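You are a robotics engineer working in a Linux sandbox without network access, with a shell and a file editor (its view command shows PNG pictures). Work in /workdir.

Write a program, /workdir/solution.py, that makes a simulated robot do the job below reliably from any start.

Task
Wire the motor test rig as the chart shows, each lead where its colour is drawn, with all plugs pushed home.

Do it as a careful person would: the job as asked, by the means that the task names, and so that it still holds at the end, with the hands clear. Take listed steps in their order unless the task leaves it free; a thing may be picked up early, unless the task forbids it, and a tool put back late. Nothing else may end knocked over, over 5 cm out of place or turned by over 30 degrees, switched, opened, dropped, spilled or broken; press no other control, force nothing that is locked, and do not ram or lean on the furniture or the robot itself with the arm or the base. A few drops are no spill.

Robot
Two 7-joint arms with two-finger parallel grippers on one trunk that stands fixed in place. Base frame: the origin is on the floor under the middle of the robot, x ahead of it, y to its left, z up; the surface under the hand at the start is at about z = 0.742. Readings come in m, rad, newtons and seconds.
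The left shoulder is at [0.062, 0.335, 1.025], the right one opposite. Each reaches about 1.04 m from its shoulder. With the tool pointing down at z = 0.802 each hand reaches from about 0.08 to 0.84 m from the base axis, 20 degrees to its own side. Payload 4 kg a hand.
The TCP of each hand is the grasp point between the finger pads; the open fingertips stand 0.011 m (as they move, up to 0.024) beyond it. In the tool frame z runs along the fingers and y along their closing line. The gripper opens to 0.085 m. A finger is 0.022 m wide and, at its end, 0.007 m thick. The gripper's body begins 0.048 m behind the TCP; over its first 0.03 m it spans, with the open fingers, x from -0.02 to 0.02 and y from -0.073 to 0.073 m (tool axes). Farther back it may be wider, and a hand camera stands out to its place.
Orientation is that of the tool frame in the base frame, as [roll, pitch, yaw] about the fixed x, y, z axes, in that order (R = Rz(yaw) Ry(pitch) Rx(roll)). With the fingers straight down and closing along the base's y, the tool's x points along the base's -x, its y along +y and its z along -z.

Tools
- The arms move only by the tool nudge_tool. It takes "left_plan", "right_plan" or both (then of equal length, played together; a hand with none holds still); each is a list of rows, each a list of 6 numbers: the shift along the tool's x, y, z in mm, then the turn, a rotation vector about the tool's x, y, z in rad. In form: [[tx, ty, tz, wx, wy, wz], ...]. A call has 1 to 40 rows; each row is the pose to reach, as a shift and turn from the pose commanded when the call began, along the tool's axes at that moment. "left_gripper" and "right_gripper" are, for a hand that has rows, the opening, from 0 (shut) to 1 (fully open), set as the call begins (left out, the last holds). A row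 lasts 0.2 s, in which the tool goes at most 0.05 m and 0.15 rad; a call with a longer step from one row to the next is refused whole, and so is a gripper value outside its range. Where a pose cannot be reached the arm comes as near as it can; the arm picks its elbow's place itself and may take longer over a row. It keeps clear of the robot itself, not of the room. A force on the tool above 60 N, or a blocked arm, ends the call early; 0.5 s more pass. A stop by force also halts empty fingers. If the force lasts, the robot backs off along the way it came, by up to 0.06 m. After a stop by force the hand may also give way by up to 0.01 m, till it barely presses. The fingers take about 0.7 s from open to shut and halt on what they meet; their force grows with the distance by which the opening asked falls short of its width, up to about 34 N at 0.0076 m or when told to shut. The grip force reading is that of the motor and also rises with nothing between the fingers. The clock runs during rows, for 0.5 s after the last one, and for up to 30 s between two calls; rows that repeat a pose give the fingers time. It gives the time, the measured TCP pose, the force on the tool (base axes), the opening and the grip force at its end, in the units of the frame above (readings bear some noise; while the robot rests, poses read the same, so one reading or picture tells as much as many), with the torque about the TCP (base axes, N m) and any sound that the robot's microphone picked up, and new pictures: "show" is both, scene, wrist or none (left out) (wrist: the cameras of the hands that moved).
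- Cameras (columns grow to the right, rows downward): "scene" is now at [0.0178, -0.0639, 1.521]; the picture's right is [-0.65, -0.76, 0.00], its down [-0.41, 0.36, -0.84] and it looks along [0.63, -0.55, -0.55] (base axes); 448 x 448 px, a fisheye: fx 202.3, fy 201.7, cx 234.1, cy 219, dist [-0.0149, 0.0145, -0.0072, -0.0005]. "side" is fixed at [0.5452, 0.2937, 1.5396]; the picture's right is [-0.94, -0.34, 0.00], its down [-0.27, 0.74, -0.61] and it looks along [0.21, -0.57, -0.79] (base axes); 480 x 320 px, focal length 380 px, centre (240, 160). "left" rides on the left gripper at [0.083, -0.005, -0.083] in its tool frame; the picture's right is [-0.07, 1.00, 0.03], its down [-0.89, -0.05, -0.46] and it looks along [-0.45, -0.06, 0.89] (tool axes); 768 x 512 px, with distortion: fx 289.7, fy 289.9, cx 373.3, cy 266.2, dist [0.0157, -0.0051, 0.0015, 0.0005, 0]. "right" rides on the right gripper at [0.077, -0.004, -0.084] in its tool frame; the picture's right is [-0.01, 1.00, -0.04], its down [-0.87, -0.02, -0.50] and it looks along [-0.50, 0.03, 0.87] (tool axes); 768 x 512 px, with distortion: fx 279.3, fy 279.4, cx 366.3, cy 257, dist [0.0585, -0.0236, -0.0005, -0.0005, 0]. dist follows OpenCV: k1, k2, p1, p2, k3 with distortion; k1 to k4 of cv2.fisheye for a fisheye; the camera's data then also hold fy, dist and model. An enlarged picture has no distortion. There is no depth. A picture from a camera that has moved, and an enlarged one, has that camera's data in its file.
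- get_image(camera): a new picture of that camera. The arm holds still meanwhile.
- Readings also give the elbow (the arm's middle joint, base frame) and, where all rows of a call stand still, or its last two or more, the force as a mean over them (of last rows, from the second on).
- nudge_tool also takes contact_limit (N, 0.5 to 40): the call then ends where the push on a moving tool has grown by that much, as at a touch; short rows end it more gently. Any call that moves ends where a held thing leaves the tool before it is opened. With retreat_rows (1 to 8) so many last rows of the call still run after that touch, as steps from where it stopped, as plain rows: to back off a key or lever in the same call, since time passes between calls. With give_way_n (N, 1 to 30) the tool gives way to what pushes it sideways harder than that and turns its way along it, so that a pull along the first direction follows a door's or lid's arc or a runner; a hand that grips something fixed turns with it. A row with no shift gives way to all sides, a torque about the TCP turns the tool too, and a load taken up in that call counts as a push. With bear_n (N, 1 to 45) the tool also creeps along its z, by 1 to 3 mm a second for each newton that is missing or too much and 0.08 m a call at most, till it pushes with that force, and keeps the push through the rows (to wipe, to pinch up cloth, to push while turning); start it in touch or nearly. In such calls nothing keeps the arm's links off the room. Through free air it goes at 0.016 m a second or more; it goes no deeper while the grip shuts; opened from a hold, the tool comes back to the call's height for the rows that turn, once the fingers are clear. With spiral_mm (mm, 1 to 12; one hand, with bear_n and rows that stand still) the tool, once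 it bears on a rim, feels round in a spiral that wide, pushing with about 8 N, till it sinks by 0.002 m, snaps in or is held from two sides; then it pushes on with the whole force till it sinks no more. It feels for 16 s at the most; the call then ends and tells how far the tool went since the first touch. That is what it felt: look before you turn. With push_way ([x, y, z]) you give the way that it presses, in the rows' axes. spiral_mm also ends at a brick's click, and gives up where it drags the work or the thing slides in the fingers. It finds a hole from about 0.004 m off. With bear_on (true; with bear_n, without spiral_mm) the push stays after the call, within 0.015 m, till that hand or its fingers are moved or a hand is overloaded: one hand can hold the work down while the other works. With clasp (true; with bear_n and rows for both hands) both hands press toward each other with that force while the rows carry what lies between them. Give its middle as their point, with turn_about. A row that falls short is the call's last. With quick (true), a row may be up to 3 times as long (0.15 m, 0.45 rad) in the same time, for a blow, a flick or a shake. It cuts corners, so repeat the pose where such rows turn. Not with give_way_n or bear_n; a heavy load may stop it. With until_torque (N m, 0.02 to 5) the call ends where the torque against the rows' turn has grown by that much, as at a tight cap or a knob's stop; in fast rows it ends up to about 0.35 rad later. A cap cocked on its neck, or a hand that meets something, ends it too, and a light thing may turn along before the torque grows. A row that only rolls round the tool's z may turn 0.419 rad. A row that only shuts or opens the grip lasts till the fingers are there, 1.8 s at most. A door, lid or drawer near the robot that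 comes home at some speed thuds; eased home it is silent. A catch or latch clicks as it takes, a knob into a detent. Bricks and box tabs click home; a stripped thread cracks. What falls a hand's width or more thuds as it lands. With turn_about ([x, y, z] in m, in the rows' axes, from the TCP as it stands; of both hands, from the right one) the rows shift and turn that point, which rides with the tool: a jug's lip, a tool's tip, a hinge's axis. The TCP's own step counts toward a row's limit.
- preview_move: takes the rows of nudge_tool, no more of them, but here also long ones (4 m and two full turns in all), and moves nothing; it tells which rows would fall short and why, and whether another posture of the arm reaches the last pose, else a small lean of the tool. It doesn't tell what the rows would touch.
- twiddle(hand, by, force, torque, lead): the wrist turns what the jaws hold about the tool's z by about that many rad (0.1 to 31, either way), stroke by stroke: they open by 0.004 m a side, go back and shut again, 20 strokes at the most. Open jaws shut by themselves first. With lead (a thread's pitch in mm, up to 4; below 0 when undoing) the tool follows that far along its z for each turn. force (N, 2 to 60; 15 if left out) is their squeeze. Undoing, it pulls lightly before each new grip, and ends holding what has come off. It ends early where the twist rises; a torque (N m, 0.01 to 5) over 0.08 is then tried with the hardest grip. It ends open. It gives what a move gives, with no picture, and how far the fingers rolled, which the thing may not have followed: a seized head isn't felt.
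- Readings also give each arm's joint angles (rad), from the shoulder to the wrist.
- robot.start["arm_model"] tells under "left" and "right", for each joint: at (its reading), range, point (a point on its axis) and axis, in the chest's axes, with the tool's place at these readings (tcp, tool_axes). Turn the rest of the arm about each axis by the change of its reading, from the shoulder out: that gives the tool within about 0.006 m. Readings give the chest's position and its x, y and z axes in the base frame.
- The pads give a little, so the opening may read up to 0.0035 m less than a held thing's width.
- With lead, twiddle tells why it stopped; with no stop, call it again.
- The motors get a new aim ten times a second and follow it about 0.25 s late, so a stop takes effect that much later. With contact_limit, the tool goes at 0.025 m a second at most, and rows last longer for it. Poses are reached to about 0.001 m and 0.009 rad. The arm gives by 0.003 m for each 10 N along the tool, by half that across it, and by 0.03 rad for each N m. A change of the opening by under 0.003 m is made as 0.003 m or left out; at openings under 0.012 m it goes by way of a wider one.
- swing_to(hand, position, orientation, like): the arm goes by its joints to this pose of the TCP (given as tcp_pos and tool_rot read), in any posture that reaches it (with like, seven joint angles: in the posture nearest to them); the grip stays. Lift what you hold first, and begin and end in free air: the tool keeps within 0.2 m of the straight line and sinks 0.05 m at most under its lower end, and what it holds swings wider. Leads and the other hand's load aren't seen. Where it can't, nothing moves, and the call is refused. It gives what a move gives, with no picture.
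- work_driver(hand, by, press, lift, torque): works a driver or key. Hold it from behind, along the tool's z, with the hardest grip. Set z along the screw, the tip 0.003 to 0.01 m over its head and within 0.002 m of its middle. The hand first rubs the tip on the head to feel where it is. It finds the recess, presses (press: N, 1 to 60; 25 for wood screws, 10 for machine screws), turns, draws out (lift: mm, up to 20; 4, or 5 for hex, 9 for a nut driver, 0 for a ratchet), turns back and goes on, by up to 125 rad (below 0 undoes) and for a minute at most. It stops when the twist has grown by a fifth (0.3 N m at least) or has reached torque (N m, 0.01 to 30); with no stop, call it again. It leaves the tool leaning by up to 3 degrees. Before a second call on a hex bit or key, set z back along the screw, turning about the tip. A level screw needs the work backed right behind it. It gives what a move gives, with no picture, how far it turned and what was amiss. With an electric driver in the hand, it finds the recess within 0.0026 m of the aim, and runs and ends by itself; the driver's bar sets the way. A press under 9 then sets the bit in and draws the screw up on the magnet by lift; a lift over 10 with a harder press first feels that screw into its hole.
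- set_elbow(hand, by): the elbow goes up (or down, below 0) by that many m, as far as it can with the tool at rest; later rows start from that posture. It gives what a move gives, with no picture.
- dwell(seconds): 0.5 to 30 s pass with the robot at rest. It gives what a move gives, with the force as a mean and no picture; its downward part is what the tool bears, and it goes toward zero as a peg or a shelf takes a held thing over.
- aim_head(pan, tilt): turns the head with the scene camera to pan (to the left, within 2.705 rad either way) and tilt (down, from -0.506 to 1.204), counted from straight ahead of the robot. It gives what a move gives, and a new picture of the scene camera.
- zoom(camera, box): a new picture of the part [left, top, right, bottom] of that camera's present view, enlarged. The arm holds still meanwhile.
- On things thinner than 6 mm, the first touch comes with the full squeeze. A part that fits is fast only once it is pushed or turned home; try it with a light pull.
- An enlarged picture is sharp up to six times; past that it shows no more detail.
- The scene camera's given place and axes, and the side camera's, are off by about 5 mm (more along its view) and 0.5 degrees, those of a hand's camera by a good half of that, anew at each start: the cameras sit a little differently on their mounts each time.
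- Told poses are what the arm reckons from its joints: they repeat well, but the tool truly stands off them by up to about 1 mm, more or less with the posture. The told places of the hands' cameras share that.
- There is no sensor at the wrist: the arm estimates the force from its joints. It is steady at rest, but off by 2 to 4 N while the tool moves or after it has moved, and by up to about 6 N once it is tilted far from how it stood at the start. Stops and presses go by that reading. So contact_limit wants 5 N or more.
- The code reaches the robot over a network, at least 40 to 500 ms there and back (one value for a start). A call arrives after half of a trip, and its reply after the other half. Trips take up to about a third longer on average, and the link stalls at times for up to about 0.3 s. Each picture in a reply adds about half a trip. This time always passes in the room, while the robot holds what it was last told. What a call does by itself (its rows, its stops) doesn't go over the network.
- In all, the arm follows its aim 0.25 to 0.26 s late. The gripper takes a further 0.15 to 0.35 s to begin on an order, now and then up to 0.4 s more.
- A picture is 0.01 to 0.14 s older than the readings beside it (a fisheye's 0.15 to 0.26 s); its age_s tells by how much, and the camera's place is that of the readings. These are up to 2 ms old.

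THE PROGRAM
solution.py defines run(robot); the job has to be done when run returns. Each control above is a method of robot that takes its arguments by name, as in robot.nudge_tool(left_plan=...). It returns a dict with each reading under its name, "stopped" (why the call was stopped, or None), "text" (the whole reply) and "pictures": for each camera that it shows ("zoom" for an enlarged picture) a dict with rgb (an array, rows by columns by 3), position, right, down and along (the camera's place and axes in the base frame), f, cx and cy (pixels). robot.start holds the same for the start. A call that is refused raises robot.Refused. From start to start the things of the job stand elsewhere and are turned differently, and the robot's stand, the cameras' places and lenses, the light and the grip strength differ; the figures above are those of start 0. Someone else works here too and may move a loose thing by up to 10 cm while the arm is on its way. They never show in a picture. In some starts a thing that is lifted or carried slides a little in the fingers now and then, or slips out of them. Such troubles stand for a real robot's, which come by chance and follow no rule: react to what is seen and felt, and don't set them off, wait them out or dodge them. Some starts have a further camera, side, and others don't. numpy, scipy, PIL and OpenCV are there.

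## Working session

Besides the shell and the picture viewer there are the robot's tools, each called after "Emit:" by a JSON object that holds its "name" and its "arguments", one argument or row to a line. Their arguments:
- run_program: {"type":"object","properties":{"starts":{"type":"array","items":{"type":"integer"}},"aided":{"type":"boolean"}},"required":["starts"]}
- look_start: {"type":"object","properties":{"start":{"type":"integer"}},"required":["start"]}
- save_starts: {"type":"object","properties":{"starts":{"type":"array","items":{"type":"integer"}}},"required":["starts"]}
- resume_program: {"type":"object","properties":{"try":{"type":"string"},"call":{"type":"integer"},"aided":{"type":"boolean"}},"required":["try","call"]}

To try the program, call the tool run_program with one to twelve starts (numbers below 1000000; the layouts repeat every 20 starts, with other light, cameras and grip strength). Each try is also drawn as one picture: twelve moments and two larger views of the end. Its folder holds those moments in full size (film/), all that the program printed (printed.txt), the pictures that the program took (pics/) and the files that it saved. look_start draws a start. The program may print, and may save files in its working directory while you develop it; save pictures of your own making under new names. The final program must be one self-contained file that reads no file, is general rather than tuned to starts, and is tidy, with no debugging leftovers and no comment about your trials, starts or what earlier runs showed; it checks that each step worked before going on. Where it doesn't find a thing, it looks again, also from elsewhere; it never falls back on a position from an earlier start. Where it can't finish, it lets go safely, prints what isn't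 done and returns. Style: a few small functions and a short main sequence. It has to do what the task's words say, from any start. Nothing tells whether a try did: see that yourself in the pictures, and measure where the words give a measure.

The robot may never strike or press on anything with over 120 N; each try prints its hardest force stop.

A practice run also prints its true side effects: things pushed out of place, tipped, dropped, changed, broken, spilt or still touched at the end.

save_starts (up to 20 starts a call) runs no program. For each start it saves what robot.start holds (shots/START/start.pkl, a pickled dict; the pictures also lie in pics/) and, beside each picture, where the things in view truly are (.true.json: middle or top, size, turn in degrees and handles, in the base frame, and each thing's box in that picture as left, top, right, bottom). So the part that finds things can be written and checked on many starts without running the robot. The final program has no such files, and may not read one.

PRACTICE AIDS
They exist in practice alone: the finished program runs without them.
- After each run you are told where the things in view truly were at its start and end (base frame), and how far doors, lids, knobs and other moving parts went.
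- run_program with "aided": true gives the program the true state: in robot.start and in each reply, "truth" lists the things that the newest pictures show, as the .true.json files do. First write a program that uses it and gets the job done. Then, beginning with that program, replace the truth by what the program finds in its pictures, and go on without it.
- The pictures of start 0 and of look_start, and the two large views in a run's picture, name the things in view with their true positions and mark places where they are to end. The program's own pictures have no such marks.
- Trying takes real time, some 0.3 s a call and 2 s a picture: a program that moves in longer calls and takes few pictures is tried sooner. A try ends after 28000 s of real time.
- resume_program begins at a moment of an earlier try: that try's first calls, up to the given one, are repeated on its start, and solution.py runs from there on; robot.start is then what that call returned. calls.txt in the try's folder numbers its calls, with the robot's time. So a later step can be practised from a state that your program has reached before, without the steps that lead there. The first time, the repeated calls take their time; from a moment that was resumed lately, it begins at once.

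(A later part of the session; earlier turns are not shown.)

```bash
cd /workdir && cat dev/src/30_arm.py dev/src/40_rig.py
```

```text
# ---------------------------------------------------------------- arms

class Arm:
    """One arm with its gripper and camera, worked in the rig's frame."""

    def __init__(self, robot, side, terrain):
        self.robot, self.side, self.terrain = robot, side, terrain
        sign = 1 if side == 'left' else -1
        self.signs = np.array([-sign, 1, sign, 1, sign, 1, sign])
        self.limits = np.array(robot.start['arm_model'][side]['range'])
        self.shoulder = 1000 * np.array(robot.start['chest position']) + [60, 332 * sign, 0]
        self.rig = pose([550, 0, ROUGH_TABLE_HEIGHT], -90 * Z)   # the rig's frame in the base frame, as this arm finds it
        self.mount = np.eye(4)      # from the camera's told pose to its true one
        self.grey = None            # how the grey mat looks to the camera, once it is calibrated
        self.shut = False
        self.read(robot.start)
        self.order = self.reading
        self.lens = View(robot.start['pictures'][side])
        self.lens.camera = np.linalg.inv(self.reading) @ self.lens.camera

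    def read(self, reply):
        self.reading = pose(1000 * np.array(reply[self.side + '_tcp_pos']))
        self.reading[:3, :3] = Rotation.from_euler('xyz', reply[self.side + '_tool_rot']).as_matrix()
        self.joints = np.array(reply[self.side + '_joint angles'])
        self.width = 1000 * reply[self.side + '_width']
        self.force = np.array(reply[self.side + '_wrist_force'])

    @property
    def tool(self):
        """The measured pose of the tool."""
        return np.linalg.inv(self.rig) @ self.reading

    @property
    def aim(self):
        """The commanded pose of the tool."""
        return np.linalg.inv(self.rig) @ self.order

    @property
    def holding(self):
        return self.shut and self.width > 1.5

    def postures(self, tool):
        """Joint angles that reach a pose, for many places of the elbow, and how awkward each is."""
        tool = self.rig @ tool
        wrist = tool[:3, 3] - HAND * tool[:3, 2] - self.shoulder
        span = np.linalg.norm(wrist)
        if not 260 < span < 724:
            return np.zeros((0, 7)), np.zeros(0)
        swivel = np.linspace(-1.2, 1.2, 17)[:, None]
        aside = unit(np.cross(wrist, Z))
        lift = np.arccos((span ** 2 + UPPER_ARM ** 2 - FOREARM ** 2) / (2 * span * UPPER_ARM))
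        out = np.cos(swivel) * np.cross(aside, wrist / span) + np.sin(swivel) * aside
        upper = np.cos(lift) * wrist / span + np.sin(lift) * out
        fore = unit(wrist - UPPER_ARM * upper)
        hinge = unit(np.cross(upper, fore))
        hand = np.stack([np.cross(hinge, fore), hinge, fore], 1) @ tool[:3, :3] * [-1, -1, 1]
        joints = np.column_stack([ball_angles(np.stack([np.cross(hinge, upper), hinge, upper], 2)),
                                  np.arccos((upper * fore).sum(1)), ball_angles(hand)])
        flipped = joints * [1, 1, 1, 1, 1, -1, 1] + [0, 0, 0, 0, np.pi, 0, np.pi]
        joints = (np.r_[joints, flipped] * self.signs + np.pi) % (2 * np.pi) - np.pi
        room = np.minimum(joints - self.limits[:, 0], self.limits[:, 1] - joints).min(1)
        awkward = 6 * np.maximum(0.4 - room, 0) + 4 * np.maximum(0.4 - abs(joints[:, 5]), 0)
        return joints[room > 0.08], (awkward + np.tile(swivel[:, 0], 2) ** 2)[room > 0.08]

    def posture(self, tool, near=None):
        """The best joint angles for a pose when coming from near, and their cost (infinite if there are none)."""
        joints, cost = self.postures(tool)
        if not len(joints):
            return None, np.inf
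        cost = cost + 0.4 * np.linalg.norm(joints - (self.joints if near is None else near), axis=1)
        return joints[cost.argmin()], cost.min()

    def play(self, tools, opening=None, **options):
        """Goes through the poses, one to a row. Returns why it was stopped, or None."""
        steps = [difference(self.aim, tool) for tool in tools]
        options[self.side + '_plan'] = [np.concatenate(step).tolist() for step in steps]
        if opening is not None:
            options[self.side + '_gripper'] = opening / FULL_OPENING
        reply = self.robot.nudge_tool(**options)
        self.read(reply)
        self.order = self.rig @ tools[-1]
        if reply['stopped'] or 'bear_n' in options or 'out of reach' in reply['text']:
            self.order = self.reading
        return reply['stopped']

    def move(self, tool, step=30, **options):
        """Goes straight to a pose."""
        shift, turn = difference(self.aim, tool)
        count = int(max(np.linalg.norm(shift) / step, np.linalg.norm(turn) / 0.12)) + 1
        shares = np.linspace(0, 1, min(count, 40) + 1)[1:, None]
        return self.play(self.aim @ pose(shares * shift, shares * np.degrees(turn)), **options)

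    def grip(self, opening):
        self.play([self.aim], opening)
        self.shut = opening == 0

    def swing(self, tool, joints):
        """Goes to a pose by the joints."""
        goal = self.rig @ tool
        try:
            self.read(self.robot.swing_to(hand=self.side, position=(goal[:3, 3] / 1000).tolist(), like=joints.tolist(),
                                          orientation=Rotation.from_matrix(goal[:3, :3]).as_euler('xyz').tolist()))
            self.order = self.reading
        except self.robot.Refused:
            pass
        if max(apart(self.tool, tool)) > 4:
            raise Setback('there is no way to a pose')

    def route(self, tool, joints):
        """Poses on the way to a pose, turned as evenly moving joints turn them, and those joint angles."""
        angles = np.linspace(self.joints, joints, 1000)
        tools = np.linalg.inv(self.rig)
        for angle, axis in zip(np.degrees(angles * self.signs).T, (Z, Y, Z, Y, Z, Y, Z)):
            tools = tools @ pose(turn=angle[:, None] * axis)
        tools = tools @ pose(turn=180 * Z)
        tools[:, :3, 3] = np.linspace(self.aim[:3, 3], tool[:3, 3], 1000)
        tools = self.terrain.detour(tools)
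        turns = Rotation.from_matrix(tools[:, :3, :3])
        shifts = np.linalg.norm(np.diff(tools[:, :3, 3], axis=0), axis=1)
        least = max(abs(joints - self.joints).max() / 0.15, 0.1) / 1000
        rows = np.cumsum(np.maximum((turns[:-1].inv() * turns[1:]).magnitude() / 0.12, shifts / 35).clip(least))
        chosen = 1 + np.searchsorted(rows, np.linspace(0, rows[-1], int(rows[-1]) + 2)[1:])
        return tools[chosen], angles[chosen]

    def travel(self, tool, joints=None, **options):
        """Goes through free air to a pose, leg by leg, putting the posture right wherever it strays."""
        joints = self.posture(tool)[0] if joints is None else joints
        if joints is None:
            raise Setback('a pose is out of reach')
        tools, angles = self.route(tool, joints)
        for leg in np.array_split(np.arange(len(tools)), (len(tools) + 11) // 12):
            if self.play(tools[leg], **options):
                raise Setback('the hand was held up on its way')
            if max(apart(self.tool, tools[leg[-1]])) > 4 or abs(self.joints - angles[leg[-1]]).max() > 0.5:
                self.swing(tools[leg[-1]], angles[leg[-1]])

    def inward(self, place):
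        """The level direction from a place to the shoulder."""
        return unit((carry(np.linalg.inv(self.rig), self.shoulder)[0] - place) * [1, 1, 0])

    def above(self, tool, height):
        """The pose at a height over another, drawn in toward the shoulder where the reach is short."""
        ways = pose((height - tool[2, 3]) * Z + np.outer((0, 10, 20, 35, 60), self.inward(tool[:3, 3]))) @ tool
        return next((way for way in ways if len(self.postures(way)[0])), ways[-1])

    def rise(self, height, **options):
        if self.aim[2, 3] < height - 5 and self.move(self.above(self.aim, height), **options):
            raise Setback('the hand was held back as it rose')

    def park(self):
        rest = np.linalg.inv(self.rig) @ facing(self.shoulder * [1, 1.9, 1] + [250, 0, 20], -Z, X)
        if apart(self.tool, rest)[0] > 20:
            self.rise(180)
            self.travel(rest)

    def viewpoint(self, target, way, distance, up):
        """The tool pose whose camera looks that way at a target, past the fingers; up is the top of the picture."""
        sight = facing(self.lens.camera[:3, 3], [-0.21, 0, 1], X)
        return facing(target - distance * unit(way), way, up) @ np.linalg.inv(sight)

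    def picture(self, target, radius):
        """An enlarged picture of what lies within a radius of a target."""
        local = carry(np.linalg.inv(self.tool), target)[0]
        depth = (local - self.lens.camera[:3, 3]) @ self.lens.camera[:3, 2]
        view = zoom(self.robot, self.side, self.lens.pixels(local), 1.5 * self.lens.f * radius / depth)
        view.camera = np.linalg.inv(self.rig) @ view.camera @ self.mount
        return view

    def look(self, target, way, distance, radius, up=Y):
        """Goes to take a picture of a target, looking that way or, where that can't be done, from nearer the robot."""
        for lean in (0, 0.1, 0.2, 0.35, 0.5, 0.75, 1.1):
            tool = self.viewpoint(target, way - lean * self.inward(target), distance, up)
            if len(self.postures(tool)[0]) and self.terrain.room(tool) > 15:
                self.travel(tool)
                return self.picture(target, radius)
        raise Setback('a place cannot be looked at')


def ball_angles(turns):
    """The z-y-z angles of rotation matrices."""
    return np.column_stack([np.arctan2(turns[:, 1, 2], turns[:, 0, 2]), np.arccos(turns[:, 2, 2].clip(-1, 1)),
                            np.arctan2(turns[:, 2, 1], -turns[:, 2, 0])])


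# ---------------------------------------------------------------- finding the rig

def tints(rgb):
    """Colours with most of their brightness taken out."""
    rgb = np.asarray(rgb, np.float32) + 20
    mean = rgb.mean(-1, keepdims=True)
    return rgb / mean + 0.1 * np.log(mean)


def match_modules(view, frames, background):
    """Seeks the row of coloured modules in the plane of each frame. Returns its likeliest pose and how well it fits."""
    spots = grid(-262.5, 263, -67.5, 83, TOP, 5)
    pattern = np.full(spots.shape, background)
    for left, right, colour in MODULES:
        pattern[(spots[..., 0] >= left) & (spots[..., 0] <= right) & (abs(spots[..., 1] - 10) < 55)] = colour
    found = []
    for frame in frames:
        area = carry(frame, grid(-900, 900, -400, 400, TOP, 5))
        fit = cv2.matchTemplate(tints(view.colours(area)), tints(pattern), cv2.TM_CCOEFF_NORMED)
        places = area[:fit.shape[0], :fit.shape[1]] - frame[:3, :3] @ spots[0, 0]
        fit[(np.linalg.norm((places - frame[:3, 3]) * [2, 1, 1], axis=-1) > 650) | ~view.shows(places, 20)] = -1
        best = np.unravel_index(fit.argmax(), fit.shape)
        found.append((pose(places[best] - frame[:3, 3]) @ frame, fit[best]))
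    return max(found, key=lambda item: item[1])


def find_rig(robot):
    """The rough pose of the rig in the base frame, from the head camera."""
    frames = pose([550, 0, ROUGH_TABLE_HEIGHT], np.outer(range(-170, -9, 2), Z))
    for least, tilt in ((0.65, 0.85), (0.45, 1)):
        for pan in (0, -0.6, 0.6):
            rig, fit = match_modules(head_view(robot, pan, tilt, 0.72), frames, 140)
            if fit > least:
                return rig
    raise Setback('the rig is not in sight')


def line_inks(view, drawing):
    """The shares of red, green and blue that the line drawn from each socket takes out of the paper."""
    strip = logs(view.colours(carry(drawing, grid(-280, 281, -62, -50, TOP, 1)))).mean(0)
    ink = np.maximum(median_filter(strip, (31, 1)) - strip, 1e-3)
    combs = [np.int_(280 + shift + scale * SOCKETS[:, :1] + np.arange(-4, 5))
             for shift in range(-16, 17, 2) for scale in np.arange(0.92, 1.1, 0.01)]
    comb = max(combs, key=lambda comb: np.sqrt(ink[comb].max((1, 2))).sum())
    return unit([line[line.max(1).argmax()] for line in ink[comb]])


def read_chart(robot, rig):
    """The colour of the lead for each socket. The chart draws the modules to scale, with a line from each socket."""
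    for aside, up in ((0, 130), (100, 180), (-100, 180), (0, 60)):
        x, y, z = carry(rig, [aside, 470, up])[0] - 1000 * robot.start['pictures']['scene']['position']
        view = head_view(robot, np.arctan2(y, x), np.arctan2(-z, np.hypot(x, y)), 0.29)
        frames = [view.camera @ pose(view.f / scale * Z, turn * Z) @ pose(turn=180 * X)
                  for scale in np.arange(0.39, 0.54, 0.02) for turn in range(-21, 13, 3)]
        drawing, fit = match_modules(view, frames, 225)
        likeness = line_inks(view, drawing) @ unit(INKS).T
        if fit > 0.5 and likeness.max(1).min() > 0.95 and (np.bincount(likeness.argmax(1)) == 2).all():
            return likeness.argmax(1)
    raise Setback('the chart could not be read')


def ring_strength(view, area):
    """How much each spot of a level grid of 0.5 mm looks like the middle of a socket's ring."""
    image = logs(view.colours(area))
    radius = np.hypot(*np.mgrid[-22:23, -22:23]) / 2
    bands = [np.clip(half + 0.25 - abs(radius - middle), 0, 0.5) for middle, half in ((3.4, 0.4), (5, 0.5), (7, 0.6), (8.8, 0.6))]
    gap, inner, outer, beyond = (cv2.filter2D(image, -1, band / band.sum()) for band in bands)
    return np.sqrt(np.maximum(((inner - gap) * (outer - beyond)).sum(-1), 0))


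def find_rings(view):
    """The sockets that a picture shows, each with the pixel of its middle."""
    patches = {i: socket + grid(-34, 34, -34, 34, 0, 0.5) for i, socket in enumerate(SOCKETS) if view.shows(socket, 40)}
    strengths = {i: ring_strength(view, patch) for i, patch in patches.items()}
    together = sum(cv2.dilate(np.sqrt(s), np.ones((9, 3))) for s in strengths.values()) + np.zeros((136, 136))
    row, column = np.unravel_index(together.argmax(), together.shape)
    near = np.hypot(*(np.indices(together.shape) - [[[row]], [[column]]])) < 12
    rings = []
    for i, strength in strengths.items():
        weight = np.maximum(strength * near - 0.7 * strength[near].max(), 0)
        if strength[near].max() > 0.2:
            rings.append((SOCKETS[i], view.pixels((patches[i] * weight[..., None]).sum((0, 1)) / weight.sum())))
    return rings


def adjust(arm, sightings):
    """Fits the rig's pose and the camera's seat to the rings seen. Returns their misses in mm."""
    start = arm.rig

    def misses(x):
        arm.rig, arm.mount = start @ pose(x[:3], x[3] * Z), pose(x[4:7], x[7:])
        result = [x[4:7] / 10, x[7:]]
        for view, told, rings in sightings:
            view.camera = np.linalg.inv(arm.rig) @ told @ arm.mount
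            result += [(view.pixels(socket) - pixel) * 250 / view.f for socket, pixel in rings]
        return np.concatenate(result)

    return abs(misses(least_squares(misses, np.zeros(10), loss='soft_l1', f_scale=0.4).x)[6:])


def calibrate(arm):
    """Looks at the sockets from several sides, to learn just where the rig stands and how the camera sits."""
    near = np.clip(carry(np.linalg.inv(arm.rig), arm.shoulder)[0, 0], -150, 150)
    sightings = []
    for x, way, up in ((-140, -Z, Y), (140, -Z, Y), (near, -X - Z, X), (near, 0.7 * Y - Z, X), (near, 0.6 * Y - Z, Y),
                       (near, X - Z, -X), (near, 0.3 * Y - Z, -X - Y)):
        with suppress(Setback):
            view = arm.look(np.array([x, 0, TOP]), way, 240, 95, up)
            sightings.append((view, arm.rig @ view.camera @ np.linalg.inv(arm.mount), find_rings(view)))
            misses = adjust(arm, sightings)
    if len(sightings) < 3 or len(misses) < 24 or np.median(misses) > 0.7:
        raise Setback('the sockets were not made out')
    mat = arm.look(np.array([near, 210, 0]), 0.3 * Y - Z, 280, 110)
    arm.grey = np.median(mat.colours(grid(near - 150, near + 150, 140, 280, 0, 5)), (0, 1))
```

```bash
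cd /workdir && cat dev/src/50_plugs.py dev/src/55_looking.py
```

```text
# ---------------------------------------------------------------- finding plugs

Plug = namedtuple('Plug', 'pose colour fit')
# What counts for each part of a plug's outline: an edge along it, the colour within, the colour without, a bias.
STROKE_WEIGHTS = np.float32([     # for black plugs, for the others
    [(1.7, 1.5, 0.1, -1), (1.6, 1.1, -0.5, -0.7)],      # flank
    [(2.4, 2.9, -1.5, -1.4), (1.8, 2, -2.5, -1.2)],     # end
    [(1.8, 2.9, -1.4, 0), (2.2, 2.1, -2, -0.3)],        # sleeve
    [(1.6, -1.4, 0.9, -0.3), (1.5, -0.7, 0.1, -0.4)],   # pin
    [(-0.7, 0.3, 0, -1.2), (-0.4, 0.4, 0.2, -1.2)],     # inside
    [(-0.9, -0.2, -0.1, -0.2), (-0.7, -0.1, 0, -0.2)],  # past a flank's corner
    [(-1.3, -0.3, 0.2, -0.4), (-0.9, 0.1, 0.1, -0.3)],  # past an end's corner
    [(0.4, 0.2, 0.2, -0.1), (0.6, 0, 0, -0.1)]])        # the ridge that faces the camera


def colour_masks(rgb, grey, reach):
    """How much each pixel has each of the leads' colours. Black is what is darker than its surroundings within reach."""
    curves = np.dstack([np.interp(range(256), (0, level, 255), (0, 1, 255 / grey.mean())) for level in grey])
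    hue, saturation, value = cv2.split(cv2.cvtColor(cv2.LUT(rgb, np.float32(curves)), cv2.COLOR_RGB2HSV))
    vivid = ramp(saturation * value / np.sqrt(value + 0.1), 0.17, 0.3)
    hue = (hue + 60) % 360 - 60
    masks = [vivid * ramp(hue, *HUES[name][:2]) * ramp(hue, *HUES[name][:1:-1]) for name in COLOURS[1:]]
    around = cv2.morphologyEx(value.clip(0.2, 1.1), cv2.MORPH_CLOSE, np.ones((2 * int(reach) + 1,) * 2))
    return np.float32([(1 - vivid) * ramp(value / around, 0.95, 0.4)] + masks)


def edge_field(rgb):
    """The sharp edges of a picture, as complex numbers whose angle is twice that of the edge."""
    detail = cv2.GaussianBlur(logs(rgb), None, 0.9) - cv2.GaussianBlur(logs(rgb), None, 5)
    down, right = np.gradient(detail, axis=(0, 1))
    field = ((down - 1j * right) ** 2).sum(-1)
    return field / (cv2.dilate(abs(field), np.ones((3, 3))) + 0.003)


def outline_strokes():
    """The strokes by which a plug is known: ends, radii, half size of the core, part, and side (0: toward the camera)."""
    flank, end, sleeve, pin, inside, past_flank, past_end, ridge = range(8)
    core = np.array([4.8, 4.8, 13.8])
    edges = [(Z, -13, 0, flank), (Z, 0, 13, flank), (Z, -28, -18, past_flank), (Z, 18, 28, past_flank)]
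    edges += [(way, *edge) for way in (X, Y) for edge in ((-4.8, 4.8, end), (-16, -8, past_end), (8, 16, past_end))]
    strokes = [((a * way, b * way), (1.1, 1.1), core * (1 - way), part) for way, a, b, part in edges]
    strokes += [((7.5 * X + SLEEVE * Z, 16 * X + SLEEVE * Z), (3.8, 2.9), 0 * core, sleeve),
                ((16 * Z, 31 * Z), (1.7, 1.7), 0 * core, pin), ((-12 * Z, 12 * Z), (2, 2), 0 * core, inside)]
    strokes = [stroke + (side,) for stroke in strokes for side in (-1, 1)]
    return [np.float32(column) for column in zip(*strokes, ((-12 * Z, 12 * Z), (1, 1), core * (1 - Z), ridge, 0))]


class Matcher:
    """Tells how well plugs in given poses agree with one picture."""
    ends, radii, cores, parts, sides = outline_strokes()

    def __init__(self, view, grey, target):
        self.view = view
        self.scale = view.f / np.linalg.norm(target - view.camera[:3, 3])       # pixels to a mm
        self.masks = colour_masks(cv2.GaussianBlur(view.rgb, None, 0.7), grey, 12 * self.scale)
        self.edges = edge_field(view.rgb)
        self.blurred = {}

    def harmonics(self, blur):
        if blur not in self.blurred:
            both = np.dstack([self.edges, self.edges ** 2 / (abs(self.edges) + 1e-6)]).astype(np.complex64)
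            sigma = blur * self.scale
            both = cv2.GaussianBlur(both.view(np.float32), None, sigma) * np.float32(np.hypot(1, sigma))
            self.blurred[blur] = both.view(np.complex64).reshape(-1, 2).T.copy()
        return self.blurred[blur]

    def index(self, at):
        height, width = self.edges.shape
        return (at.imag + 0.5).clip(0, height - 1).astype(int) * width + (at.real + 0.5).clip(0, width - 1).astype(int)

    def sample(self, image, points):
        return image.take(self.index(self.view.pixels(points) @ [1, 1j]))

    def cues(self, poses, colour, blur):
        """For each pose and stroke: the edge along it, the colour within and without, and one; all times its length."""
        sight = np.einsum('ni,nij->nj', poses[:, :3, 3] - self.view.camera[:3, 3], poses[:, :3, :3])[:, None]
        out = unit(np.cross(self.ends[:, 1] - self.ends[:, 0], sight) * self.sides[:, None] - 1e-3 * sight)[:, :, None]
        rim = self.ends + np.sign(out) * self.cores[:, None] + out * self.radii[..., None]
        rim = self.view.pixels(carry(poses, rim.reshape(len(poses), -1, 3))).astype(np.float32).view(np.complex64)
        start, run = rim[:, ::2, 0], rim[:, 1::2, 0] - rim[:, ::2, 0]
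        spots = start + run * np.float32([0.1, 0.37, 0.63, 0.9])[:, None, None]
        way = run / (abs(run) + 1e-6)
        twice, fourfold = self.harmonics(blur).take(self.index(spots), 1).mean(1)
        edge = np.minimum((twice * way.conj() ** 2 + fourfold * way.conj() ** 4).real / 2, 1)
        step = 1j * way * self.sides * np.float32((0.5 + blur) * self.scale)
        inner, outer = (self.masks[colour].take(self.index(spots + side * step)).mean(0) for side in (1, -1))
        return np.stack([edge, inner, outer, 1 + 0 * edge], -1) * abs(run)[..., None] / self.scale

    def fits(self, poses, colour, blur):
        return (self.cues(poses, colour, blur) * STROKE_WEIGHTS[self.parts.astype(int), min(colour, 1)]).sum((1, 2)) / 170


def nudged(poses, steps):
    """Poses shifted (three numbers), turned about the outer axes (three) and rolled about their own z (one)."""
    result = pose(turn=steps[..., 3:6]) @ poses @ pose(turn=steps[..., 6:] * Z)
    result[..., :3, 3] = poses[..., :3, 3] + steps[..., :3]
    return result


def refine(judge, poses, spread, blurs, count=30):
    """Improves each pose by trying others round it (spread: mm and degrees)."""
    rows = np.arange(len(poses))[:, None]
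    for blur in blurs:
        steps = RANDOM.normal(size=(len(poses), count, 7)) * spread * blur
        fits = judge(nudged(poses[:, None], steps).reshape(-1, 4, 4), blur).reshape(-1, count)
        poses = nudged(poses, steps[rows, np.argsort(-fits)[:, :count // 10]].mean(1))
    return poses


def best_variants(judge, poses, variants, blur):
    """For each pose the variant that fits best."""
    return poses @ variants[np.argmax([judge(poses @ variant, blur) for variant in variants], 0)]


def best_apart(judge, poses, blur, count, spacing=0):
    """So many of the poses that fit best, no two of them closer than the spacing."""
    poses, kept = poses[np.argsort(-judge(poses, blur))], []
    while len(poses) and len(kept) < count:
        kept.append(poses[0])
        poses = poses[1:][np.linalg.norm(poses[1:, :3, 3] - poses[0, :3, 3], axis=1) >= spacing]
    return np.array(kept)


def ways_round(step):
    """The turns of a plug end for end and about its axis, in steps."""
    return np.array([pose(turn=flip * X) @ pose(turn=roll * Z) for flip in (0, 180) for roll in range(0, 360, step)])


def plug_judge(matchers, terrain, colour):
    """A function that tells how well plugs in given poses fit all pictures without sinking into the ground."""
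    def judge(poses, blur):
        sunk = 4 - terrain.gaps(poses, [-9 * Z, 9 * Z, 11 * X + SLEEVE * Z], 1)
        doubt = 0.05 * (sunk - blur).clip(0, 8) + 0.22 * blur * poses[:, 2, 2] ** 2
        return np.mean([matcher.fits(poses, colour, blur) for matcher in matchers], 0) - doubt
    return judge


def patches(matchers, space, colour, count):
    """So many points of a space at which all pictures show most clearly a patch that is wider than a cord."""
    clearness = []
    for matcher in matchers:
        mask = cv2.blur(matcher.masks[colour], (int(10 * matcher.scale),) * 2)
        mask -= cv2.erode(mask, np.ones((int(23 * matcher.scale),) * 2))
        clearness.append(matcher.sample(mask, space) * matcher.view.shows(space))
    clearness = np.mean(clearness, 0) + np.min(clearness, 0)
    return space[np.argsort(-clearness)[:np.clip((clearness > 0.25).sum(), 1, count)]]


def find_plugs(matchers, terrain, space, colour):
    """The likeliest plugs of a colour whose middles lie in a space, from pictures taken from several sides."""
    judge, effort = plug_judge(matchers, terrain, colour), 1 if colour else 3
    axes = np.array([pose(turn=turn * Z) @ pose(turn=tilt * Y) @ pose(turn=90 * Z)
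                     for tilt, step in ((90, 20), (65, 24), (40, 36), (15, 90)) for turn in range(0, 360, step)])
    spread = (1, 1, 1.5, 5, 5, 4, 10)
    poses = best_variants(judge, pose(patches(matchers, space, colour, 700 * effort)), axes, 2)
    for count, spacing, blurs in ((60, 5, (2, 1.5)), (20, 3, (1.2, 1))):
        poses = best_variants(judge, best_apart(judge, poses, blurs[0], count * effort, spacing), ways_round(45), blurs[1])
        poses = refine(judge, poses, spread, blurs)
    found = []
    for rough in best_apart(judge, poses, 1, 2 + effort, 11):
        poses = rough @ ways_round(30)
        for count, blurs in ((8, (1.5, 1)), (3, (1, 0.7, 0.7)), (1, (0.7, 0.5, 0.5, 0.5, 0.3, 0.3))):
            poses = best_apart(judge, refine(judge, poses, spread, blurs), 0.5, count)
        found.append(Plug(poses[0], colour, judge(poses, 0.5)[0]))
    return distinct(found)


def distinct(plugs):
    """The best of each group of plugs that fill the same place."""
    kept = []
    for plug in sorted(plugs, key=lambda plug: -plug.fit):
        if all((abs(difference(other.pose, plug.pose)[0]) > (9, 9, 22)).any() for other in kept):
            kept.append(plug)
    return kept


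def look_round(arm, target, radius):
    """Matchers for pictures of a place from three sides; the third looks into the gap behind the rig if need be."""
    inward = arm.inward(target)
    aside, third = 0.4 * np.cross(inward, Z), (0.35 if target[1] - radius < 45 else -0.6) * inward
    return [Matcher(arm.look(target, way - Z, 190 + radius, radius), arm.grey, target) for way in (aside, third, -aside)]


def cord_points(matchers, plug_pose):
    """Points round a plug where all pictures show something thin in one of the leads' colours."""
    middle = plug_pose[:3, 3]
    space = np.concatenate([middle * [1, 1, 0] + grid(-50, 50, -50, 50, z, 2) for z in np.arange(3, middle[2] + 30, 3)])
    window = np.ones((int(7 * matchers[0].scale),) * 2)
    thin = [[matcher.sample(cv2.morphologyEx(mask, cv2.MORPH_TOPHAT, window), space) for mask in matcher.masks]
            for matcher in matchers]
    points = space[np.min(thin, 0).max(0) > 0.5]
    return points[(abs(carry(np.linalg.inv(plug_pose), points)) > [8, 8, 17]).any(1)]


def free_spot(arm, near):
    """A clear spot on the mat behind the rack, in easy reach of the arm and of a lead that comes from a place."""
    target = np.array([np.clip(near[0], -150, 150), 205, 0])
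    matcher = Matcher(arm.look(target, 0.2 * Y - Z, 280, 135), arm.grey, target)
    area = target + grid(-180, 180, -80, 90, 3, 2)
    free = np.pad(np.uint8(matcher.sample(matcher.masks.max(0), area) < 0.5), 1)
    room = 2 * cv2.distanceTransform(free, cv2.DIST_L2, 5)[1:-1, 1:-1]
    worth = np.minimum(room, 45) + 0.12 * area @ arm.inward(target) - 0.3 * np.linalg.norm(area - near, axis=2).clip(245)
    return area.reshape(-1, 3)[(worth - 99 * (area[..., 1] < 165)).argmax()]


def cord_across(arm, socket):
    """The way to push a cord that lies across a socket, or None where no sharp edge crosses a ring round it."""
    view = arm.look(SOCKETS[socket], -Z, 210, 30)
    spots = np.outer(np.arange(8.5, 11.1, 0.5), np.exp(1j * np.radians(range(0, 360, 2))))
    colours = np.float32(view.colours(SOCKETS[socket] + np.dstack([spots.real, spots.imag, 0 * spots.real])))
    colours = logs(colours + 0.3 * colours.max(2, keepdims=True))
    edges = spots[abs(correlate1d(colours, [1, 0, -3, 0, 3, 0, -1], axis=1, mode='wrap')).max(2) > 1]
    if len(edges) < 8:
        return None
    way = np.sqrt(-((edges - edges.mean()) ** 2).sum())
    return unit([way.real, way.imag, 0]) * np.sign(((edges.mean() + 8j) / way).real)
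```

```bash
cd /workdir && cat dev/src/60_plan.py dev/src/70_hands.py
```

```text
# ---------------------------------------------------------------- planning

# tool: the pose to grip in; held: the plug's pose in the tool's frame; square: the pads hold its body square to its axis.
Grasp = namedtuple('Grasp', 'cost tool held opening square')
# socket and seated (the plug's pose in it) are None where the plug has to be laid out afresh first.
Plan = namedtuple('Plan', 'cost grasp socket seated')
COST = attrgetter('cost')
PLAY = 8        # how much wider than what they take the fingers open


def random_grips(plug_pose, count):
    """Poses of the fingertips' middle at random points of a plug, and whether each closes square to its axis."""
    square = RANDOM.random(count) < 0.5
    across = (plug_pose @ pose(turn=np.outer(range(0, 360, 5), Z)))[:, :3, 0]
    line = np.where(square[:, None], RANDOM.choice(across[abs(across[:, 2]) < 0.45], count),
                    unit(unit(RANDOM.normal(size=(count, 3)) * [1, 1, 0]) + RANDOM.normal(0, 0.15, (count, 1)) * Z))
    skeleton = np.r_[np.outer(range(-12, 30, 3), Z), np.outer(range(11, 17), X) + SLEEVE * Z]
    frames = pose(carry(plug_pose, np.where(square[:, None], -11 * Z, RANDOM.choice(skeleton, count))))
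    down = unit(np.cross(line, np.cross(line, Z)))
    frames[:, :3, :3] = np.stack([np.cross(line, down), line, down], 2)
    aside, depth, lean = RANDOM.uniform((-10, 2, -62), (10, 14, 62), (count, 3)).T
    near_upright = np.where(square, 1, RANDOM.uniform(0.2, 0.8, count))
    return frames @ pose(turn=np.outer(lean * near_upright, Y)) @ pose(np.outer(aside, X) + np.outer(depth * near_upright, Z)), square


def close_on(plug_pose, grips):
    """For each grip: where the plug's middle lies between the pads, its width there, and how poorly it is held."""
    x, y, z = np.moveaxis(carry(np.float32(np.linalg.inv(grips) @ plug_pose), np.float32(PLUG_POINTS)), -1, 0)
    within = np.minimum(11 - abs(x), -z)
    reach, touch, firm = [], [], []
    for side in (y, -y):
        reach.append(side.max(1, where=within > -2, initial=0))
        touching = ramp(side - reach[-1][:, None], -2.5, 0) * ramp(within, -1, 2) + 1e-9
        touch.append(((x + 1j * z) * touching).sum(1) / touching.sum(1))
        firm.append(touching.sum(1))
    width = reach[0] + reach[1]
    poor = 2 * abs(touch[0] - touch[1]) / (width + 4) + 2.5 / np.sqrt(1 + np.minimum(*firm)) + 8 / (ramp(within, 0, 3).sum(1) + 0.1)
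    return (reach[0] - reach[1]) / 2, width, poor


def random_grasps(terrain, plug_pose, clutter, count=2000):
    """Those of many random grasps of a plug that keep off the rig; they cost more the more clutter they would catch."""
    grips, square = random_grips(plug_pose, count)
    play, gaps = RANDOM.uniform(4, PLAY + 4, count).clip(5, PLAY), np.full(count, np.inf)
    for _ in range(2):      # the second time lifted off the ground
        grips = pose(np.outer((1.2 - gaps).clip(0, 15), Z)) @ grips
        middle, width, cost = close_on(plug_pose, grips)
        grips, opening = grips @ pose(np.outer(middle, Y)), width + play
        tools = grips @ pose(np.outer(-fingertip(width), Z))
        gaps = terrain.finger_gaps(tools, opening, 1)
    cost = cost + 0.4 * (PLAY - play)
    clear = np.flatnonzero((gaps > 0.9) & (cost < 7) & (opening < 65))
    cost[clear] += sum(0.5 * (terrain.finger_gaps(tools[clear], opening[clear], margin) < -3) for margin in (3, 5))
    x, y, z = np.moveaxis(carry(np.linalg.inv(tools[clear]), RANDOM.permutation(clutter)[:400]), -1, 0)
    caught = (abs(x) < 12) & (abs(abs(y) - width[clear, None] / 2 - 8) < 7) & (z < fingertip(0) + 1)
    cost[clear] += 4 - 4 * np.exp(-caught.sum(1) * max(len(clutter) / 400, 1) / 50)
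    held = np.linalg.inv(tools) @ plug_pose
    skew = abs(held[:, 1, 2]) * np.hypot(held[:, 0, 2], held[:, 2, 2])        # only corners are pinched
    return [Grasp(cost[i] + 2 * skew[i], tools[i], held[i], opening[i], square[i] and abs(held[i, 1, 3]) < 0.3) for i in clear]


def grasps(terrain, plug_pose, clutter, failed):
    """The best grasps of a plug, one for each way to turn the hand. Those like the tool poses that failed cost more."""
    found = {}
    for grasp in sorted(sum((random_grasps(terrain, plug_pose, clutter) for _ in range(8)), []), key=COST):
        kind = (grasp.square, *np.round(grasp.held[0, :3] * (4 if grasp.square else 1.5)), *np.round(5 * grasp.tool[:2, 2]))
        if kind not in found and terrain.room(grasp.tool) > 5:
            alike = sum(apart(tool, grasp.tool)[0] < 20 and abs(tool[:3, 1] @ grasp.tool[:3, 1]) > 0.9 for tool in failed)
            found[kind] = grasp._replace(cost=grasp.cost + alike)
    return list(found.values())


def reach_cost(arm, tool):
    """How awkward it is for an arm to come down to a pose; infinite if it can't."""
    return max(arm.postures(pose(height * Z) @ tool)[1].min(initial=np.inf) for height in (0, 60))


def insertions(arm, grasp, sockets):
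    """The ways to put a plug that is held by its body straight into a socket.

    Best are those with the cord to the back and the camera looking down along the pin.
    """
    slant = np.degrees(np.arctan2(grasp.held[0, 2], grasp.held[2, 2]))      # of the pin, toward the camera's side
    if not grasp.square or not -100 < slant < 60:
        return
    turns = np.arange(-180, 180, 10)
    for socket in sockets:
        seats = pose(SOCKETS[socket] + 15 * Z, np.outer(turns, Z)) @ facing(0 * Z, -Z, Y)
        tools = seats @ np.linalg.inv(grasp.held)
        room = arm.terrain.room(tools)
        costs = np.minimum((turns / 70) ** 2, 3) + np.interp(slant, (-66, -45, -20, -5, 10, 30), (0, 1, 1, 0, 0, 1.5))
        costs += (ramp(room, 30, 0) + (arm.terrain.finger_gaps(tools, 17, 3) < 3)) / 2
        for i in np.flatnonzero((arm.terrain.finger_gaps(tools, 15, 1) > 0) & (room > 3)):
            cost = costs[i] + 0.6 * reach_cost(arm, tools[i]) + apart(tools[i], grasp.tool)[0] / 300
            yield Plan(cost, grasp, socket, seats[i])


def best_plan(arm, candidates, sockets, detour):
    """The cheapest thing for an arm to do with a plug; laying it out afresh costs the detour."""
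    best = Plan(np.inf, None, None, None)
    for grasp in candidates:
        cost = 1.3 * grasp.cost + 0.4 * reach_cost(arm, grasp.tool)
        if cost + 0.5 < best.cost:
            plans = [plan._replace(cost=cost + plan.cost) for plan in insertions(arm, grasp, sockets)]
            best = min([best, Plan(cost + detour + 1 + grasp.tool[2, 2], grasp, None, None)] + plans, key=COST)
    return best


# ---------------------------------------------------------------- handling plugs

CARRY_HEIGHT = 125
SNAG = 14       # the pull (N) at which a carried lead counts as caught


def pick(arm, grasp):
    """Takes a plug and lifts it a little. Returns the pose that it should have in the hand."""
    arm.grip(grasp.opening)
    arm.travel(arm.above(grasp.tool, max(CARRY_HEIGHT, grasp.tool[2, 3] + 45)))
    arm.move(pose(30 * Z) @ grasp.tool)
    if arm.move(grasp.tool, step=4, contact_limit=8) and apart(arm.tool, grasp.tool)[0] > 4:
        raise Setback('something is in the way of the fingers')
    miss = difference(arm.tool, grasp.tool)[0] * [1, 0, 1]
    arm.grip(0)
    if arm.width < (6 if grasp.opening > 16 else 1.5):
        let_go(arm)
        raise Setback('the fingers missed the plug')
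    standing = (grasp.tool @ grasp.held)[2, 2] < -0.9
    arm.move(pose(22 * Z) @ arm.aim, step=5, contact_limit=40 if standing else SNAG)
    return pose(miss) @ grasp.held


def see_in_hand(arm, held, colour):
    """The pose in the tool's frame of a plug that is held by its body, as the hand's camera sees it."""
    view = arm.picture(carry(arm.tool @ held, 15 * Z)[0], 45)
    view.camera = np.linalg.inv(arm.tool) @ view.camera
    matcher = Matcher(view, arm.grey, held[:3, 3])

    def judge(poses, blur):
        shift, slant, roll = (np.linalg.norm(poses[:, :3, i] - held[:3, i], axis=1) for i in (3, 2, 1))
        doubt = np.log1p(shift ** 2 / 2 + (slant / 0.07) ** 2) + (roll / 0.6) ** 2 + poses[:, 1, 3] ** 2 / 3
        return matcher.fits(poses, colour, blur) - 0.05 * doubt

    starts = nudged(np.tile(held, (16, 1, 1)), RANDOM.normal(size=(16, 7)) * np.outer(range(16), (0.3, 0, 0.3, 0, 0.7, 0, 1.5)))
    best = best_apart(judge, refine(judge, starts, (1.5, 0.3, 1.5, 0, 4, 0, 6), (1.5, 1, 1, 0.7, 0.5, 0.3, 0.3, 0.2)), 0.5, 1)
    if not 9 < arm.width < 18 or matcher.fits(best, colour, 0.5)[0] < -0.2:
        raise Setback('the plug has slipped')
    return best[0]


def let_go(arm, play=PLAY):
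    """Opens the fingers and draws them out from under any cord."""
    arm.grip(min(arm.width + play, FULL_OPENING))
    arm.move(pose(25 * Z) @ arm.aim, step=7)
    arm.move(pose(15 * Z) @ arm.aim @ pose(-30 * Z), step=10, opening=min(arm.width + 20, FULL_OPENING))
    arm.rise(CARRY_HEIGHT + 15)


def laying_poses(arm, held, spot):
    """Tool poses that lay the held plug on a spot, and their costs: low where it lies flat and points away."""
    inward = arm.inward(spot)
    turn, lean, aside = np.transpose(list(product(range(0, 360, 20), range(-10, 51, 10), range(-40, 41, 10))))
    tools = pose(turn=np.outer(lean, np.cross(Z, inward)) + np.outer(aside, inward)) @ pose(turn=np.outer(turn, Z)) @ pose(turn=180 * X)
    tools[:, :3, 3] = spot - (tools @ held)[:, :3, 3]
    lift = 1.5 - np.minimum(arm.terrain.gaps(tools @ held, PLUG_POINTS, 1), arm.terrain.finger_gaps(tools, arm.width + PLAY, 3))
    tools[:, 2, 3] += lift
    pins = (tools @ held)[:, :3, 2]
    costs = lift / 4 + 1.5 * (pins @ inward + 1) ** 2 + 3 * abs(pins[:, 2]) + 99 * (arm.terrain.room(tools) < 8)
    return [(costs[i] + 0.8 * arm.posture(tools[i])[1] + 0.2 * reach_cost(arm, tools[i]), tools[i]) for i in np.argsort(costs)[:500]]


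def lay_down(arm, held, spot):
    """Lays the held plug on a spot. Returns its pose there."""
    cost, tool = min(laying_poses(arm, held, spot), key=lambda choice: choice[0])
    if cost > 99:
        raise Setback('there is no way to lay the plug down')
    arm.travel(arm.above(tool, 85), contact_limit=SNAG)
    if not arm.holding:
        raise Setback('the plug has left the fingers')
    arm.move(tool, step=5, contact_limit=8)
    laid = arm.tool @ held
    let_go(arm)
    return laid


def insert(arm, held, colour, seated):
    """Puts the held plug into a socket as far as it goes freely, feeling for the hole if need be, and lets go."""
    held = see_in_hand(arm, held, colour)
    arm.travel(pose(60 * Z) @ seated @ np.linalg.inv(held), contact_limit=SNAG)
    for width in (3, 5):
        arm.move(pose(34 * Z) @ seated @ np.linalg.inv(held), step=5, contact_limit=SNAG)
        held = see_in_hand(arm, held, colour)
        tool = seated @ np.linalg.inv(held)
        arm.move(pose(23 * Z) @ tool, step=4, contact_limit=8)
        arm.move(arm.aim @ np.linalg.inv(arm.tool) @ tool, step=1.5, contact_limit=7)
        if 10 < arm.tool[2, 3] - tool[2, 3] < 24:
            arm.play([arm.aim] * 3, bear_n=16, spiral_mm=width, push_way=(-arm.aim[2, :3]).tolist())
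        if arm.tool[2, 3] - tool[2, 3] < 13:
            return let_go(arm, 5)
    arm.move(pose(60 * Z) @ tool, step=5, contact_limit=SNAG)
    raise Setback('the pin did not find the socket')


def point_at(arm, place):
    """Brings the shut fingers over a place, as upright as they reach. Returns the pose in which they would touch it."""
    inward = arm.inward(place)
    tools = [facing(place, -Z - lean * inward, -inward) @ pose(-fingertip(0) * Z) for lean in (0, 0.1, 0.2, 0.3, 0.45)]
    tool = next((tool for tool in tools if reach_cost(arm, tool) < np.inf), tools[-1])
    arm.travel(arm.above(tool, CARRY_HEIGHT + (10 if arm.shut else 45)))
    if not arm.shut:
        arm.grip(0)
    if arm.holding:
        raise Setback('a cord is between the fingers')
    arm.move(pose(20 * Z) @ tool)
    return tool


def press(arm, place, force, rocking=0):
    """Presses on a place with the shut fingers. Returns how much higher it is than told: -inf if nothing is there.

    The arm strays outward as it presses, so the fingers rock inward, by so many mm, to keep a pin from binding.
    """
    tool, inward = point_at(arm, place), arm.inward(place)
    height = -np.inf
    if arm.move(pose(-8 * Z) @ tool, step=3, contact_limit=8):
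        phases = np.linspace(0, np.pi, 4 + 4 * rocking)[:, None]
        path = rocking * (np.sin(0.8 * phases) * inward + 0.3 * np.sin(5 * phases) * np.cross(inward, Z))
        arm.play(pose(path) @ arm.aim, bear_n=force, push_way=(-arm.aim[2, :3]).tolist())
        height = (place - carry(arm.tool, fingertip(0) * Z)[0]) @ arm.tool[:3, 2] - 5 * abs(arm.tool[:2, 2]).sum()
    arm.rise(CARRY_HEIGHT + 10)
    return height


def feel_height(arm):
    """Corrects the rig's height by touching its top beside the nearest sockets, until two touches agree."""
    heights = []
    for socket in sorted(SOCKETS, key=lambda socket: np.linalg.norm(carry(arm.rig, socket) - arm.shoulder))[:6]:
        height = press(arm, socket - 24 * Y, 10)
        if abs(height) < 2.5 and any(abs(height - other) < 1 for other in heights):
            arm.rig = arm.rig @ pose(height * Z)
            return
        heights.append(height)


def clear_socket(arm, socket):
    """Pushes cords off a socket. Returns whether there were any."""
    for sweeps in range(3):
        way = cord_across(arm, socket)
        if way is None:
            return sweeps > 0
        way = way * (-1) ** (sweeps // 2) * [17, 21, 0]
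        tool = point_at(arm, SOCKETS[socket] - way + Z)
        tool = pose((1 - arm.terrain.finger_gaps(tool, 0, 1)).clip(0, 6) * Z) @ tool
        arm.move(tool, step=4, contact_limit=8)
        arm.move(pose(2 * way) @ arm.aim, step=4, contact_limit=8)
        arm.rise(CARRY_HEIGHT + 10)
    return True
```

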